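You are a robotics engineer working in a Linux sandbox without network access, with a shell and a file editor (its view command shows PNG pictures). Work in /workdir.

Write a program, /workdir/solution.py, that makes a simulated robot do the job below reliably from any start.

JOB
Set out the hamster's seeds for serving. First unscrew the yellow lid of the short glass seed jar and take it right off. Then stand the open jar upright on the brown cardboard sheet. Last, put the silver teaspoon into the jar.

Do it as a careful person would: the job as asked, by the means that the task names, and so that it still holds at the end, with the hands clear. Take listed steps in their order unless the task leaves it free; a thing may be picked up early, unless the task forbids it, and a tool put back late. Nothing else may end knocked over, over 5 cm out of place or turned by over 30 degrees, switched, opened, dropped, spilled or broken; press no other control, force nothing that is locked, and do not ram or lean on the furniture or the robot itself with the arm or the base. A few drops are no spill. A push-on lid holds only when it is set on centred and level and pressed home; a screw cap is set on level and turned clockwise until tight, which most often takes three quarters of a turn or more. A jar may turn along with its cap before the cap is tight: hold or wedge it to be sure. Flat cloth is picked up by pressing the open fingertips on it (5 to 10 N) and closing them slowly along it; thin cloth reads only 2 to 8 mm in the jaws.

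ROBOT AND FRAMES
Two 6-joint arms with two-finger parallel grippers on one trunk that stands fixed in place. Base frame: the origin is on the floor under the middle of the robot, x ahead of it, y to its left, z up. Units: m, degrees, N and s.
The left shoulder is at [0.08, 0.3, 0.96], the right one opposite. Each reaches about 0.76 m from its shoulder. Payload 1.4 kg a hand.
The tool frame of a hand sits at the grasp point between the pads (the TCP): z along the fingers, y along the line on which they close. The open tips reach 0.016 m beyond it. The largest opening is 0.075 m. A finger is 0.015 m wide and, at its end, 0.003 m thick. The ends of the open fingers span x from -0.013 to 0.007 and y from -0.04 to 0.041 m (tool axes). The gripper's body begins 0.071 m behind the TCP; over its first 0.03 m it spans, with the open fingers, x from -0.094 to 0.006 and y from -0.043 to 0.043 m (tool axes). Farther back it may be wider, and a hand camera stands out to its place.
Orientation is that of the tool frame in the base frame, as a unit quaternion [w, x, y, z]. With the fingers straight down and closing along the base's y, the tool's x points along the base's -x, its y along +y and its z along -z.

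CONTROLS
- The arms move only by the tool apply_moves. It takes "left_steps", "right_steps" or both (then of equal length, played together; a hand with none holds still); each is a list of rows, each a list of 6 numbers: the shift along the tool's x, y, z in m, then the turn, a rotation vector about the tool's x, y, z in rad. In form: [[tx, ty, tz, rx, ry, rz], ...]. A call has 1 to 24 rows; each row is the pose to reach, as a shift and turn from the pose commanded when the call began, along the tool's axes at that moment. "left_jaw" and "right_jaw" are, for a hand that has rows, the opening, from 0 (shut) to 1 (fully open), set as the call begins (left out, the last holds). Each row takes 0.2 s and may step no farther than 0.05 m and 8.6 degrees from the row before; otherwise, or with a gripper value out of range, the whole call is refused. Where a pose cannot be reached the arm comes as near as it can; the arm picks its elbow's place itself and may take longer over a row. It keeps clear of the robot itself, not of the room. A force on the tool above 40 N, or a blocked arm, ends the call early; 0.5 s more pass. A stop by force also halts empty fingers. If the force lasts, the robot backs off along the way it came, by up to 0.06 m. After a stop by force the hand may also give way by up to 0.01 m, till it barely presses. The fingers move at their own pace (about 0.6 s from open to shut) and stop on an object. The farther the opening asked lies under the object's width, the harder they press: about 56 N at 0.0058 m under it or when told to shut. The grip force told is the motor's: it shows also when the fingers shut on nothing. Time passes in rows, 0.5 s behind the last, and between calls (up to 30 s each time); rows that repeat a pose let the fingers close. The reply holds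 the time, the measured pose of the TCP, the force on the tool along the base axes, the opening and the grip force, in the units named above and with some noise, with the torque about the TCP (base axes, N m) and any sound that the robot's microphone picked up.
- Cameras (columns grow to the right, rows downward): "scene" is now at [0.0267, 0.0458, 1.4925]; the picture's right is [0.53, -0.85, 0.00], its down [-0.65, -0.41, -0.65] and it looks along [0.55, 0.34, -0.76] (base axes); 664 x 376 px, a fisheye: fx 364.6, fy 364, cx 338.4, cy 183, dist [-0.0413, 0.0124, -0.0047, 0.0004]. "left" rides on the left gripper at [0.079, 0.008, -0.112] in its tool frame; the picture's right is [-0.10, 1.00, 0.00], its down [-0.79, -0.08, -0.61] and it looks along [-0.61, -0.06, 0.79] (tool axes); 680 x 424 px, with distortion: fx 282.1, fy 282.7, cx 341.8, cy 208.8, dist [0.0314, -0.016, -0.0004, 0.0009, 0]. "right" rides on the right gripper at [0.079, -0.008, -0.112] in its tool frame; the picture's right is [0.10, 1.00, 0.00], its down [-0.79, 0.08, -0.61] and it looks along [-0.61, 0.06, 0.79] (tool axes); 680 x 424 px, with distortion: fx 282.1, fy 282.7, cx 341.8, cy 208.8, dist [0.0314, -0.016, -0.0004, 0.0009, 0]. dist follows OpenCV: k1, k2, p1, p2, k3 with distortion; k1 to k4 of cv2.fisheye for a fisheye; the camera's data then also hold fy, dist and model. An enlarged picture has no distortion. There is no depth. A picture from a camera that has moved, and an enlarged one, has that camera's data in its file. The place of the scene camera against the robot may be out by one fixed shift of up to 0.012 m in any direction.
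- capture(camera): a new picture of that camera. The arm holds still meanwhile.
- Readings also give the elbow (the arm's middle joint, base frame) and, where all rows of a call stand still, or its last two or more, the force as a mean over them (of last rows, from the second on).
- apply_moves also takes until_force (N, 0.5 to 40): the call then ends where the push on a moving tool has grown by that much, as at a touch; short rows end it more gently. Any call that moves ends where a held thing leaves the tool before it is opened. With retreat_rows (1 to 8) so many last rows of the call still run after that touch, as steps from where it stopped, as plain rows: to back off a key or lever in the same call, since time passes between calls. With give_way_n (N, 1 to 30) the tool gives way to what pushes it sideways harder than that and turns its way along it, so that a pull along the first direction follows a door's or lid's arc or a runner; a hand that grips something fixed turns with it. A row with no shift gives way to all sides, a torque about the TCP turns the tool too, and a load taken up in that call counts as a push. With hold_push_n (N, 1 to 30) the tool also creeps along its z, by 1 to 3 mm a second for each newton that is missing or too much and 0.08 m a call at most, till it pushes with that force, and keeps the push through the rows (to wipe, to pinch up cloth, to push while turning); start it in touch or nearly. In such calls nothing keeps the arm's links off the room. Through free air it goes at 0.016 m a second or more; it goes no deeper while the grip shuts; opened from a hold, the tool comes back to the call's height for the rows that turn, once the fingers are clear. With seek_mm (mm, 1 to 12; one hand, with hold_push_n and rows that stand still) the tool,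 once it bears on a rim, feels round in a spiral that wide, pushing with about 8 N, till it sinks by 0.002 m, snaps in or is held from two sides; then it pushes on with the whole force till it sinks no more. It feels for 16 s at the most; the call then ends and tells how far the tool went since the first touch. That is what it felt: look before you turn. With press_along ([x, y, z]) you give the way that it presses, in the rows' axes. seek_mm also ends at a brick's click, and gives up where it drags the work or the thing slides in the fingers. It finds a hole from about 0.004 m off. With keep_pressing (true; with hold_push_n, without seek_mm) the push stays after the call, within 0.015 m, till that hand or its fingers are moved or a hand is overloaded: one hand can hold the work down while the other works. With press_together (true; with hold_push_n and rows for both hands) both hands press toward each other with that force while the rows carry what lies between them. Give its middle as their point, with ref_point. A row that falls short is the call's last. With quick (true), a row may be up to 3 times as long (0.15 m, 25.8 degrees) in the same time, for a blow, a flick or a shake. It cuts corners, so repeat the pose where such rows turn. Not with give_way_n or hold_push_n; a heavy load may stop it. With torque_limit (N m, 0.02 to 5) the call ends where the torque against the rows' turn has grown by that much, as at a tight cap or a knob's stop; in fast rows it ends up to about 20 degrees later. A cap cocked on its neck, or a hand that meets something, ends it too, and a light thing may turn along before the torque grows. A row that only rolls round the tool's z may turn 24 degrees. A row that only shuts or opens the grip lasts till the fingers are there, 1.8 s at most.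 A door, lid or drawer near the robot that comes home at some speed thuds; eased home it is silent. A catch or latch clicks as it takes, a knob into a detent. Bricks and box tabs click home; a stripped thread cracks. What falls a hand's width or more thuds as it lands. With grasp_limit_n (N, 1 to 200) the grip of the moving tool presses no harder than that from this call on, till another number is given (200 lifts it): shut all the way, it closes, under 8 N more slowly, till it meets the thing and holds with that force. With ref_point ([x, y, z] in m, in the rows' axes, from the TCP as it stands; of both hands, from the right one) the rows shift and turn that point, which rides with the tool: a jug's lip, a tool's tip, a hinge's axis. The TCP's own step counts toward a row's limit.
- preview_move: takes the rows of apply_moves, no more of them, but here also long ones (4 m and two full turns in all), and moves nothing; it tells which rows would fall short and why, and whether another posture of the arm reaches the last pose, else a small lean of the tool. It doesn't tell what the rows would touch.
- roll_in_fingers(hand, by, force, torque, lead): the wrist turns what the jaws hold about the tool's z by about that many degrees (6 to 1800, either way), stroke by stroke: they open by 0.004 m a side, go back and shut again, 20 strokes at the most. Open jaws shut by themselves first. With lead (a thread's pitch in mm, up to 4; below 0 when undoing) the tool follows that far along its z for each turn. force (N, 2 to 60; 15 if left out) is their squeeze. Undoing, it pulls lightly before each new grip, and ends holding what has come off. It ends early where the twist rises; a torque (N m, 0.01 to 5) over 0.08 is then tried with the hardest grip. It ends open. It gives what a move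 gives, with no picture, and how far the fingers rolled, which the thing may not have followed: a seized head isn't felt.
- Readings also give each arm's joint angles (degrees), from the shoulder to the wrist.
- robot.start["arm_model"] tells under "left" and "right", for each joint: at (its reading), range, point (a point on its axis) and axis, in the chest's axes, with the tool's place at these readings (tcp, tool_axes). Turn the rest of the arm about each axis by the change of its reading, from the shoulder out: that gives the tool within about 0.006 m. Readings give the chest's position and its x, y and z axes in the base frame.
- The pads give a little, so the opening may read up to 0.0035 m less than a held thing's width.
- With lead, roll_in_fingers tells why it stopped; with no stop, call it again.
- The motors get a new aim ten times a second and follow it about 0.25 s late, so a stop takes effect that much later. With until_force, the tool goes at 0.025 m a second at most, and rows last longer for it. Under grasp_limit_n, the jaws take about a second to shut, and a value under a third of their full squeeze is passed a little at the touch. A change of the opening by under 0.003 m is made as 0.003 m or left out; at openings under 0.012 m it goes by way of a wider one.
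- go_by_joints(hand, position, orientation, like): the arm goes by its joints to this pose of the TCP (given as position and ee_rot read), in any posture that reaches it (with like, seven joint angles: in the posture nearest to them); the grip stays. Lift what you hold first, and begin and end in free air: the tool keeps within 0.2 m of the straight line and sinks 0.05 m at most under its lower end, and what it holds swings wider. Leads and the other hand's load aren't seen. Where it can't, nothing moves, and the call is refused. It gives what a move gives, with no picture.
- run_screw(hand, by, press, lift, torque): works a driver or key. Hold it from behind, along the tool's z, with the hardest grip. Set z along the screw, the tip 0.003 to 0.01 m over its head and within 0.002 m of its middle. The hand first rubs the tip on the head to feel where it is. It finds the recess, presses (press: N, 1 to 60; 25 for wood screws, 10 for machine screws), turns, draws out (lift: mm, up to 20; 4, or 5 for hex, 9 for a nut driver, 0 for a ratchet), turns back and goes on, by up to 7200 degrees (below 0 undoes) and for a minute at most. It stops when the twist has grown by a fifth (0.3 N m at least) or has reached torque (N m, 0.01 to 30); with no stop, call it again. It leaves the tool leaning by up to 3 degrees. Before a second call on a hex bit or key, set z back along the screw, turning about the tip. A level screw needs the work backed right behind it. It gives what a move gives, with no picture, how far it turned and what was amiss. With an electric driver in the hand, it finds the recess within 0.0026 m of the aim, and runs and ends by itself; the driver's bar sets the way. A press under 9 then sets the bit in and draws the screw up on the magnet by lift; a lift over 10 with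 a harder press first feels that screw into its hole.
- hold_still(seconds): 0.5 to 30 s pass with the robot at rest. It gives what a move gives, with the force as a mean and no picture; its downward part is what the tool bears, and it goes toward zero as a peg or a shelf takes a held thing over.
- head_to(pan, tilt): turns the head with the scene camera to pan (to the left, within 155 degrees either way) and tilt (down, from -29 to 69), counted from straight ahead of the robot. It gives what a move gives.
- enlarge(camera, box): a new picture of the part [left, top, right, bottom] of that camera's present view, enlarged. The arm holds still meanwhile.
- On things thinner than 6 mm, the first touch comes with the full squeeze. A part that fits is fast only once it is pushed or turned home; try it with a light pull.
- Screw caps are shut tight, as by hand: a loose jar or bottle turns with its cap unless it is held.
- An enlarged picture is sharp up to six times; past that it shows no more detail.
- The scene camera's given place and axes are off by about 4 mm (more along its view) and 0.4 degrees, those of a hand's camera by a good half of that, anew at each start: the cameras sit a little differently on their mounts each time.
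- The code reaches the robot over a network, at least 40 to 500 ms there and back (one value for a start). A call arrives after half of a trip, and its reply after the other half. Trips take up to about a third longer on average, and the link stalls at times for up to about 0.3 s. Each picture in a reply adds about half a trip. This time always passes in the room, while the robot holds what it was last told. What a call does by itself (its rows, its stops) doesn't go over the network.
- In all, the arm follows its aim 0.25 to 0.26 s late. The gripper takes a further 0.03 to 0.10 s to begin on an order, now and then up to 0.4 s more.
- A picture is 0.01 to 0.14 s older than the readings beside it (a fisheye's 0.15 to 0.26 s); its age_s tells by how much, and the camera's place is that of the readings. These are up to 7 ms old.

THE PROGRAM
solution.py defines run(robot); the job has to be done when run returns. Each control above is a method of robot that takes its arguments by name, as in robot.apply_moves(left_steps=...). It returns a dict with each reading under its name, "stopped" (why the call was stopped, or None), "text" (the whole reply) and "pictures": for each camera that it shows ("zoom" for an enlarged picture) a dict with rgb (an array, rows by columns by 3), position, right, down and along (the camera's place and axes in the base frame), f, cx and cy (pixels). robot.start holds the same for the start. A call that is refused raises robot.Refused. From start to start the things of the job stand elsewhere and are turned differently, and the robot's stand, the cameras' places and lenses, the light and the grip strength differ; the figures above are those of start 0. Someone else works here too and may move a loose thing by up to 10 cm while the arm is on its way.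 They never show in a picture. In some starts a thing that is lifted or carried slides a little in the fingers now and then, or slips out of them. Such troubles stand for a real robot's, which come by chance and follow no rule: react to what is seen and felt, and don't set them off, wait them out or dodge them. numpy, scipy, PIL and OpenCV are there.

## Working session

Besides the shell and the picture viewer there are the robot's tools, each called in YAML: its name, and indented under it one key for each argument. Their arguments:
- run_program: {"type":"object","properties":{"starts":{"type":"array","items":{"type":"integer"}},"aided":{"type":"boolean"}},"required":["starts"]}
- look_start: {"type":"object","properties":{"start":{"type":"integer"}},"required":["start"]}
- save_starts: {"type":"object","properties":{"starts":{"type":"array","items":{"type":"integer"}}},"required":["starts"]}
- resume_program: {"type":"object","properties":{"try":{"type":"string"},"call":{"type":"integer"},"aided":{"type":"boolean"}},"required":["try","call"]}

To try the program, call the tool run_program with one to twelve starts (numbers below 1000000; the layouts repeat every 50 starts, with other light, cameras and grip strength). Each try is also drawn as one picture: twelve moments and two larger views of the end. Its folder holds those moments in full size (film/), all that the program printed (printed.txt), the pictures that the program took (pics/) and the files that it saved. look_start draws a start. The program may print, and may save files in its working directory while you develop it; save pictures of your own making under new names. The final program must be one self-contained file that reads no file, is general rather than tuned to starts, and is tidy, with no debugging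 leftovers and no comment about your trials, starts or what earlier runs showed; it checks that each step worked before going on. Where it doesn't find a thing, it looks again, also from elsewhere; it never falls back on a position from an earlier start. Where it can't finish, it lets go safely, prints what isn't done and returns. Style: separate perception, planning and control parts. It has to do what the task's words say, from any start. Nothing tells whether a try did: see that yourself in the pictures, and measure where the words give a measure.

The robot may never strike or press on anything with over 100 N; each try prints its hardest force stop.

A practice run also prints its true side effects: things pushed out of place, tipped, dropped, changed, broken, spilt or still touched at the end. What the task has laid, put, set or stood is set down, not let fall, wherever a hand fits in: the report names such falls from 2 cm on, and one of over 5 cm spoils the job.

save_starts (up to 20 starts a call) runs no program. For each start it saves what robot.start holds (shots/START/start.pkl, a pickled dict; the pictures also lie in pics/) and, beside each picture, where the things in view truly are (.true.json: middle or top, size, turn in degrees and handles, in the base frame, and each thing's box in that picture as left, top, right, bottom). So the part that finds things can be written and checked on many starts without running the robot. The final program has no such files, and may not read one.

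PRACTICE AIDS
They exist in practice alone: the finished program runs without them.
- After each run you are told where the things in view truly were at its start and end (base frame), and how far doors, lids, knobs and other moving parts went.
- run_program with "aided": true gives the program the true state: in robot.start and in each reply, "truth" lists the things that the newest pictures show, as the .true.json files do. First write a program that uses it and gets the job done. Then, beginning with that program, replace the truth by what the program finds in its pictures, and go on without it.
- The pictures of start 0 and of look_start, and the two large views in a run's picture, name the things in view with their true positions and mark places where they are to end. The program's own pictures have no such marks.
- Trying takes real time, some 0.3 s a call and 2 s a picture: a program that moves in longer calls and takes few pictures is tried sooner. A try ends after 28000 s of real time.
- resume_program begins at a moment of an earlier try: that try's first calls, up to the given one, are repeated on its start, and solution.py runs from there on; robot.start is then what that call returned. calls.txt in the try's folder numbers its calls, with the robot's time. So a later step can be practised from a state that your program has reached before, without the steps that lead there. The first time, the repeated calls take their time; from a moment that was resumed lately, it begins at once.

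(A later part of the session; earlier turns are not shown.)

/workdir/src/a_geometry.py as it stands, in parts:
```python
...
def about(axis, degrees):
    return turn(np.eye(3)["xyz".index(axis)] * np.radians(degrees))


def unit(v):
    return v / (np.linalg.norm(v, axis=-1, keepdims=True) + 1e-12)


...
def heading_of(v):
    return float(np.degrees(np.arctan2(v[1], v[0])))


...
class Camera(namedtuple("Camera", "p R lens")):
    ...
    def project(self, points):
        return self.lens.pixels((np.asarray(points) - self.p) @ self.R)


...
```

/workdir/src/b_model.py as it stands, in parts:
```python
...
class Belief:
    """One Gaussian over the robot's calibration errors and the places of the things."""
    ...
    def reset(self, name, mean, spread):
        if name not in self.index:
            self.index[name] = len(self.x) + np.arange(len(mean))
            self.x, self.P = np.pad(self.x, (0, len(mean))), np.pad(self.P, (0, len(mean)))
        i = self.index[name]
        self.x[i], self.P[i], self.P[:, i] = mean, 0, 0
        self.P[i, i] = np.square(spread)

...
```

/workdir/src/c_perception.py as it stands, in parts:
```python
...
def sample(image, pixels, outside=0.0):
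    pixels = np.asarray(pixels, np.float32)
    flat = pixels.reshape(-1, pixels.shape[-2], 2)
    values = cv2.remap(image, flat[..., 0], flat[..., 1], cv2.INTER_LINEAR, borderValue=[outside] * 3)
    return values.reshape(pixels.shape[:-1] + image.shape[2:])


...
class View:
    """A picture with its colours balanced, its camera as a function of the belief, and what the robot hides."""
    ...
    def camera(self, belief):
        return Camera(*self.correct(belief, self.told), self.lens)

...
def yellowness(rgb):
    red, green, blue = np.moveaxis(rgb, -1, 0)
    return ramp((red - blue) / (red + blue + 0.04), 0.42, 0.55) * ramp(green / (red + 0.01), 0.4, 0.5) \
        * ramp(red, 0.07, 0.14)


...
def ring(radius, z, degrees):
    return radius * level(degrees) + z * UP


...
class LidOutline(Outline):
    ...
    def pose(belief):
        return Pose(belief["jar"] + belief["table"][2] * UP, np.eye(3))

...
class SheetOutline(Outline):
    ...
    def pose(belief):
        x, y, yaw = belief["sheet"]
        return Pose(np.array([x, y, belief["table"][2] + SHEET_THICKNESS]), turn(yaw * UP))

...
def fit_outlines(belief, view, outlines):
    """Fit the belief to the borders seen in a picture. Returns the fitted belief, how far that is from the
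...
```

View /tmp/m.png

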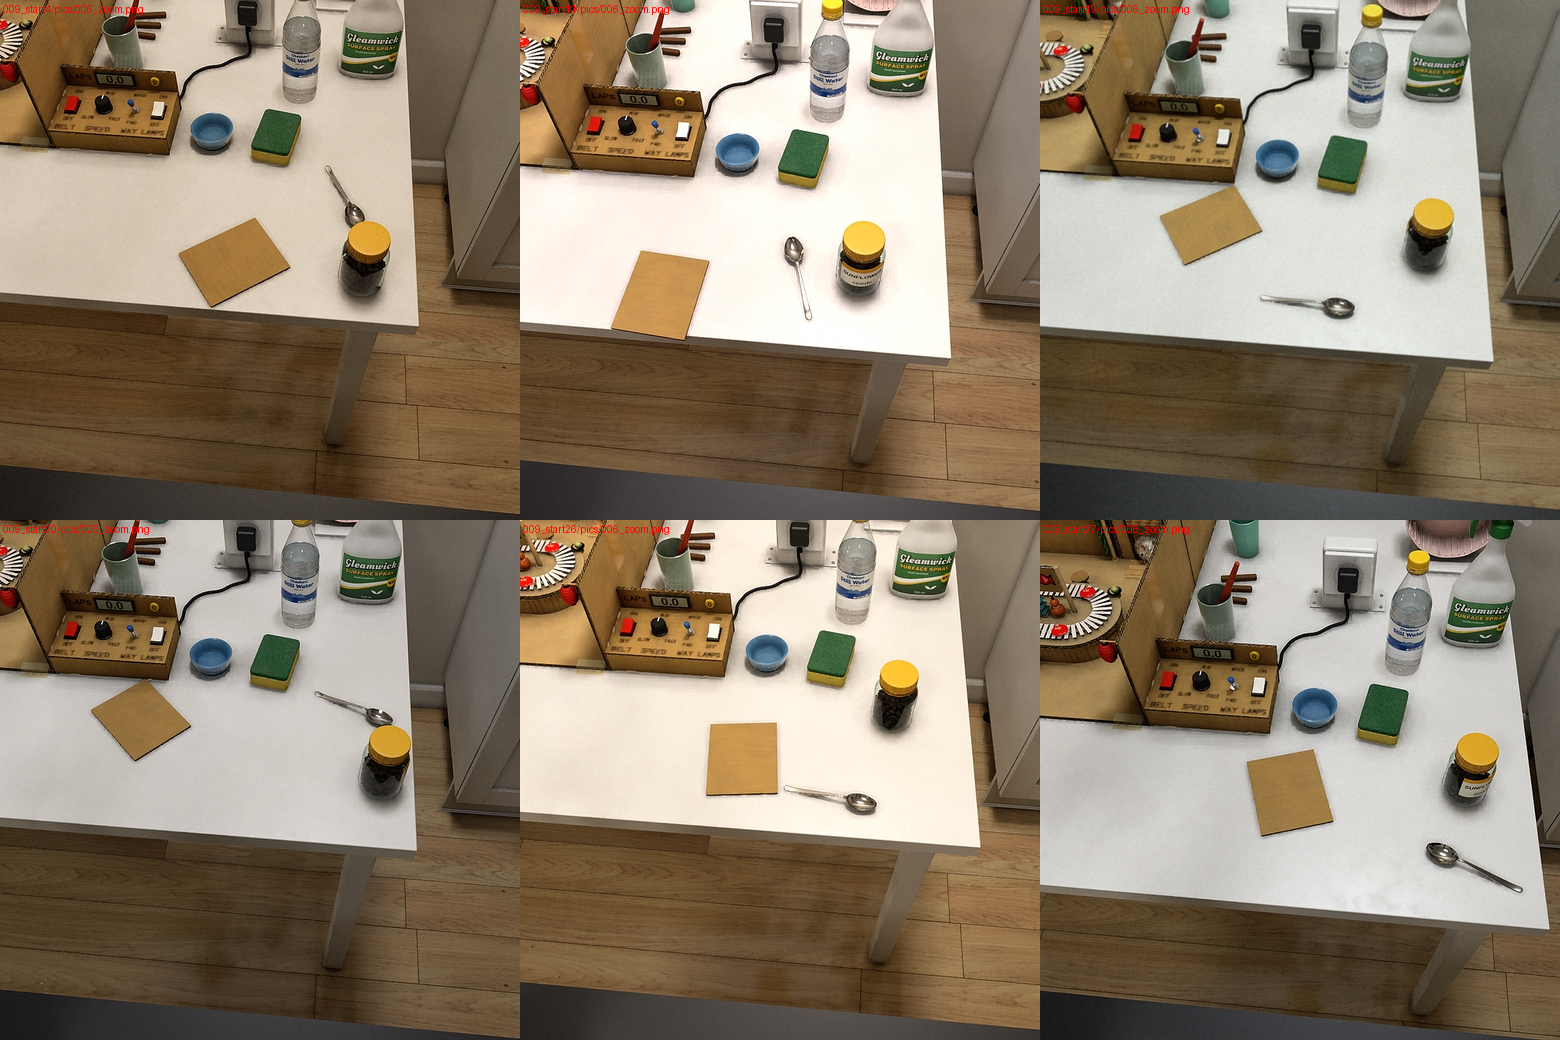

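View /tmp/m2.png

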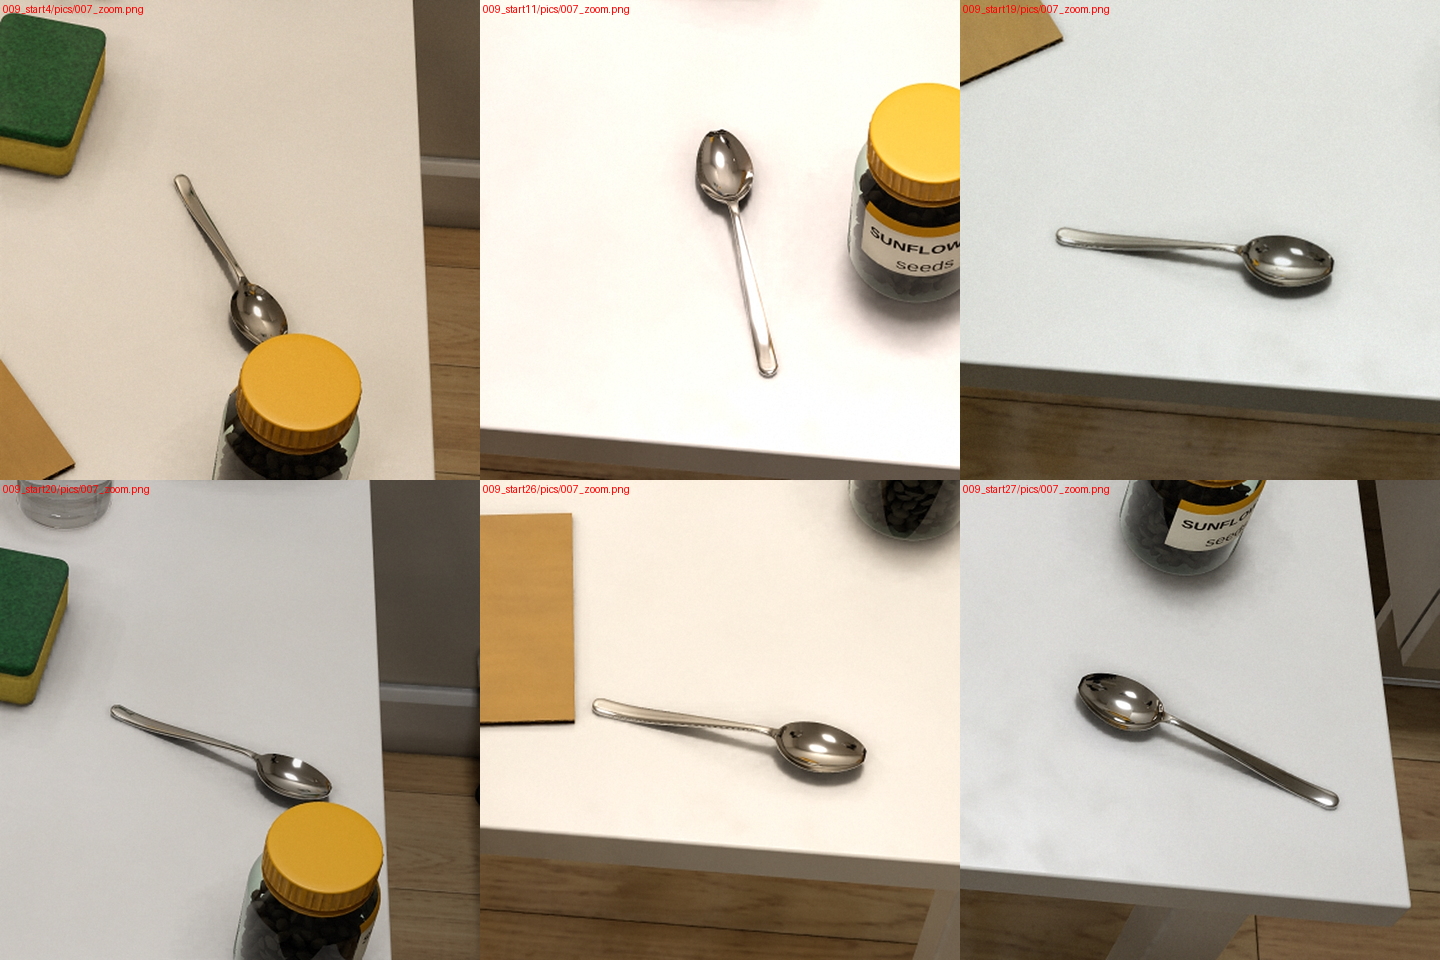

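```bash
cd /workdir && cat > dev/lib.py <<'E'
import glob, pickle, json, sys
for f in sorted(glob.glob('/workdir/src/[a-f]_*.py')): exec(compile(open(f).read(),f,'exec'))
np.set_printoptions(precision=4, suppress=True, linewidth=200)
def pic(path):
    d=json.load(open(path.replace('.png','.json'))); d['rgb']=cv2.imread(path)[...,::-1].copy(); return d
def plain(p): return View(p,lambda b,t:t,[])
def hit(cam,u,z):
    d=cam.R@np.r_[(np.array(u)-cam.lens.centre)/cam.lens.focal,1]; return cam.p+d*(z-cam.p[2])/d[2]
E
cat runs/008_start12/pics/122_zoom.json | head -c 600; echo; python3 - <<'E'
exec(open('dev/lib.py').read())
rows=[]
for s in (4,11,19,20,26,27):
    r=pickle.load(open(f'runs/009_start{s}/rec.pkl','rb')); t=r['truth']['teaspoon']; cam=plain(r['spoon']).camera(None)
    g=np.stack(np.meshgrid(np.arange(-.09,.09,.00025),np.arange(.03,-.03,-.00025),[0.]),-1)[:,:,0]
    P=g@about('z',t['yaw']).T+t['centre']
    im=sample(r['spoon']['rgb'].astype(np.float32),cam.project(P)).astype(np.uint8).copy()
    for x in range(0,720,40): cv2.line(im,(x,0),(x,12 if x!=360 else 30),(255,0,0),1)
    for y in range(0,240,40): cv2.line(im,(0,y),(12,y),(255,0,0),1)
    rows.append(im); e=unit(cam.p-t['centre'])@about('z',t['yaw']); print(s,e[:2]/e[2])
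cv2.imwrite('/tmp/m.png',np.hstack([np.vstack(rows[:3]),np.vstack(rows[3:])])[...,::-1])
for s,u in ((4,(447,287)),(11,(455,298)),(19,(468,300)),(20,(448,290)),(26,(465,287))):
    r=pickle.load(open(f'runs/009_start{s}/rec.pkl','rb')); cam=plain(r['all']).camera(None)
    print(s,r['truth']['water dish']['centre'],hit(cam,np.array(u)*664/520,0),hit(cam,np.array(u)*664/520,0.1))
E
```

```text
{"position": [0.0309, 0.0067, 1.482], "right": [0.0872, -0.9962, 0.0], "down": [-0.8357, -0.0731, -0.5444], "along": [0.5423, 0.0475, -0.8388], "f": 2078.6, "cx": -49.4, "cy": 264.5, "age_s": 0.237}
4 [ 0.7395 -0.4103]
11 [-0.6086  0.1038]
19 [ 0.1153 -0.5522]
20 [ 0.2847 -0.8413]
26 [ 0.1085 -0.6129]
27 [0.0294 0.5552]
4 [0.75, 0.18, 0.765] [ 0.9445 -0.4086  0.    ] [ 0.8829 -0.3806  0.1   ]
11 [0.7, 0.18, 0.765] [ 0.9095 -0.4288  0.    ] [ 0.8502 -0.3994  0.1   ]
19 [0.7, 0.13, 0.765] [ 0.9069 -0.468   0.    ] [ 0.8478 -0.436   0.1   ]
20 [0.75, 0.18, 0.765] [ 0.9385 -0.4118  0.    ] [ 0.8773 -0.3836  0.1   ]
26 [0.75, 0.13, 0.765] [ 0.9487 -0.4621  0.    ] [ 0.8868 -0.4304  0.1   ]
```

View /tmp/m.png

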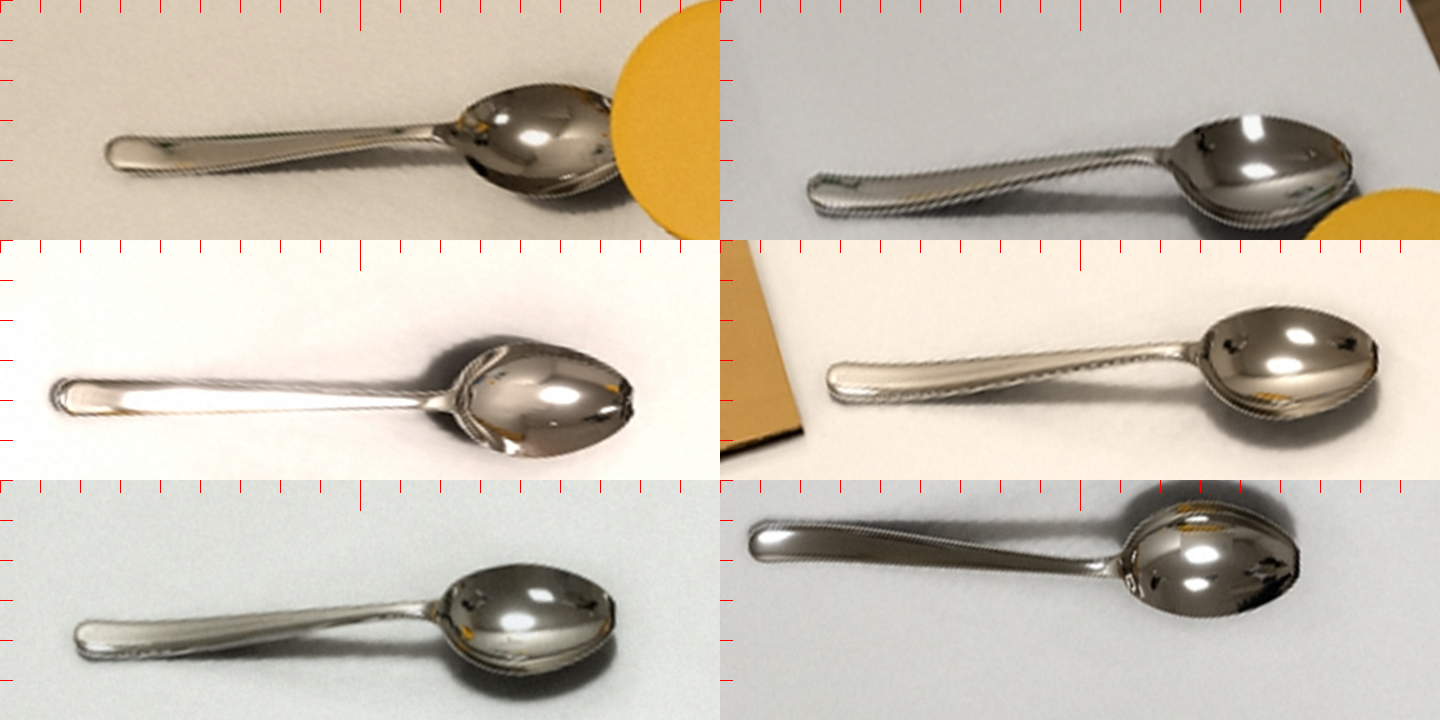

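```bash
cd /workdir && python3 - <<'E'
exec(open('dev/lib.py').read())
from scipy.optimize import minimize
tiles=[]
# ring radius from open jar zooms
for f,c in (('122_zoom',(.462,-.083,0)),('198_zoom',(.481,.274,.004))):
    p=pic(f'runs/008_start12/pics/{f}.png'); v=plain(p); cam=v.camera(None); Y=cv2.GaussianBlur(yellowness(v.rgb).astype(np.float32),(0,0),2)
    f_=lambda x:-sample(Y,cam.project(ring(x[2],.75+c[2]+.082,np.arange(0,360,5))+[x[0],x[1],0])[None]).mean()
    best=min((minimize(f_,[c[0]+a,c[1]+b,.026],method='Nelder-Mead',options=dict(initial_simplex=np.array([c[0]+a,c[1]+b,.026])+np.vstack([np.zeros(3),np.eye(3)*.002]))) for a in(-.01,0,.01) for b in(-.01,0,.01)),key=lambda r:r.fun)
    print(f,best.x,best.fun)
# closed jar: side profile along the near meridian after the lid fit
for run,f,c in (('008_start12','v005',None),):
    pass
fs=sorted(glob.glob('runs/008_start12/pics/*zoom.png'))[1]; p=pic(fs)
b=Belief(); b.reset('scene',np.zeros(6),[1e-5]*6); b.reset('table',[.37,0,.75],[1e-5]*3); b.reset('jar',[.574,-.046,0],[.02,.02,1e-4])
v=View(p,lambda b,t:t,['scene'])
class Top(LidOutline):
    @staticmethod
    def curves(eye):
        c=LidOutline.curves(eye); return [c[0]]+c[2:]
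g,s,sh=fit_outlines(b,v,[Top()]); print(g['jar'],sh); cam=v.camera(g); P=Top.pose(g); az=heading_of(cam.p-P.p)
zs=np.arange(.104,.055,-.0001)
for r in (.028,.0255):
    pts=np.array([[ring(r,z,az+a) for a in np.linspace(-70,70,500)] for z in zs])+P.p
    im=sample(p['rgb'].astype(np.float32),cam.project(pts)).astype(np.uint8).copy()
    for z in np.arange(.1,.055,-.005): y=int((.104-z)*1e4); cv2.line(im,(0,y),(40,y),(255,0,0),1); cv2.putText(im,f'{z:.3f}',(42,y+4),0,.4,(255,0,0))
    tiles.append(im)
cv2.imwrite('/tmp/m.png',np.hstack(tiles+[cv2.resize(p['rgb'][170:500,170:500],(len(zs),)*2)])[...,::-1])
E
```

```text
122_zoom [ 0.4664 -0.0721  0.    ] -0.9304189682006836
198_zoom [0.4677 0.2614 0.0265] -0.6603423953056335
[ 0.5608 -0.0562  0.    ] {'jar': np.float64(1.0)}
```

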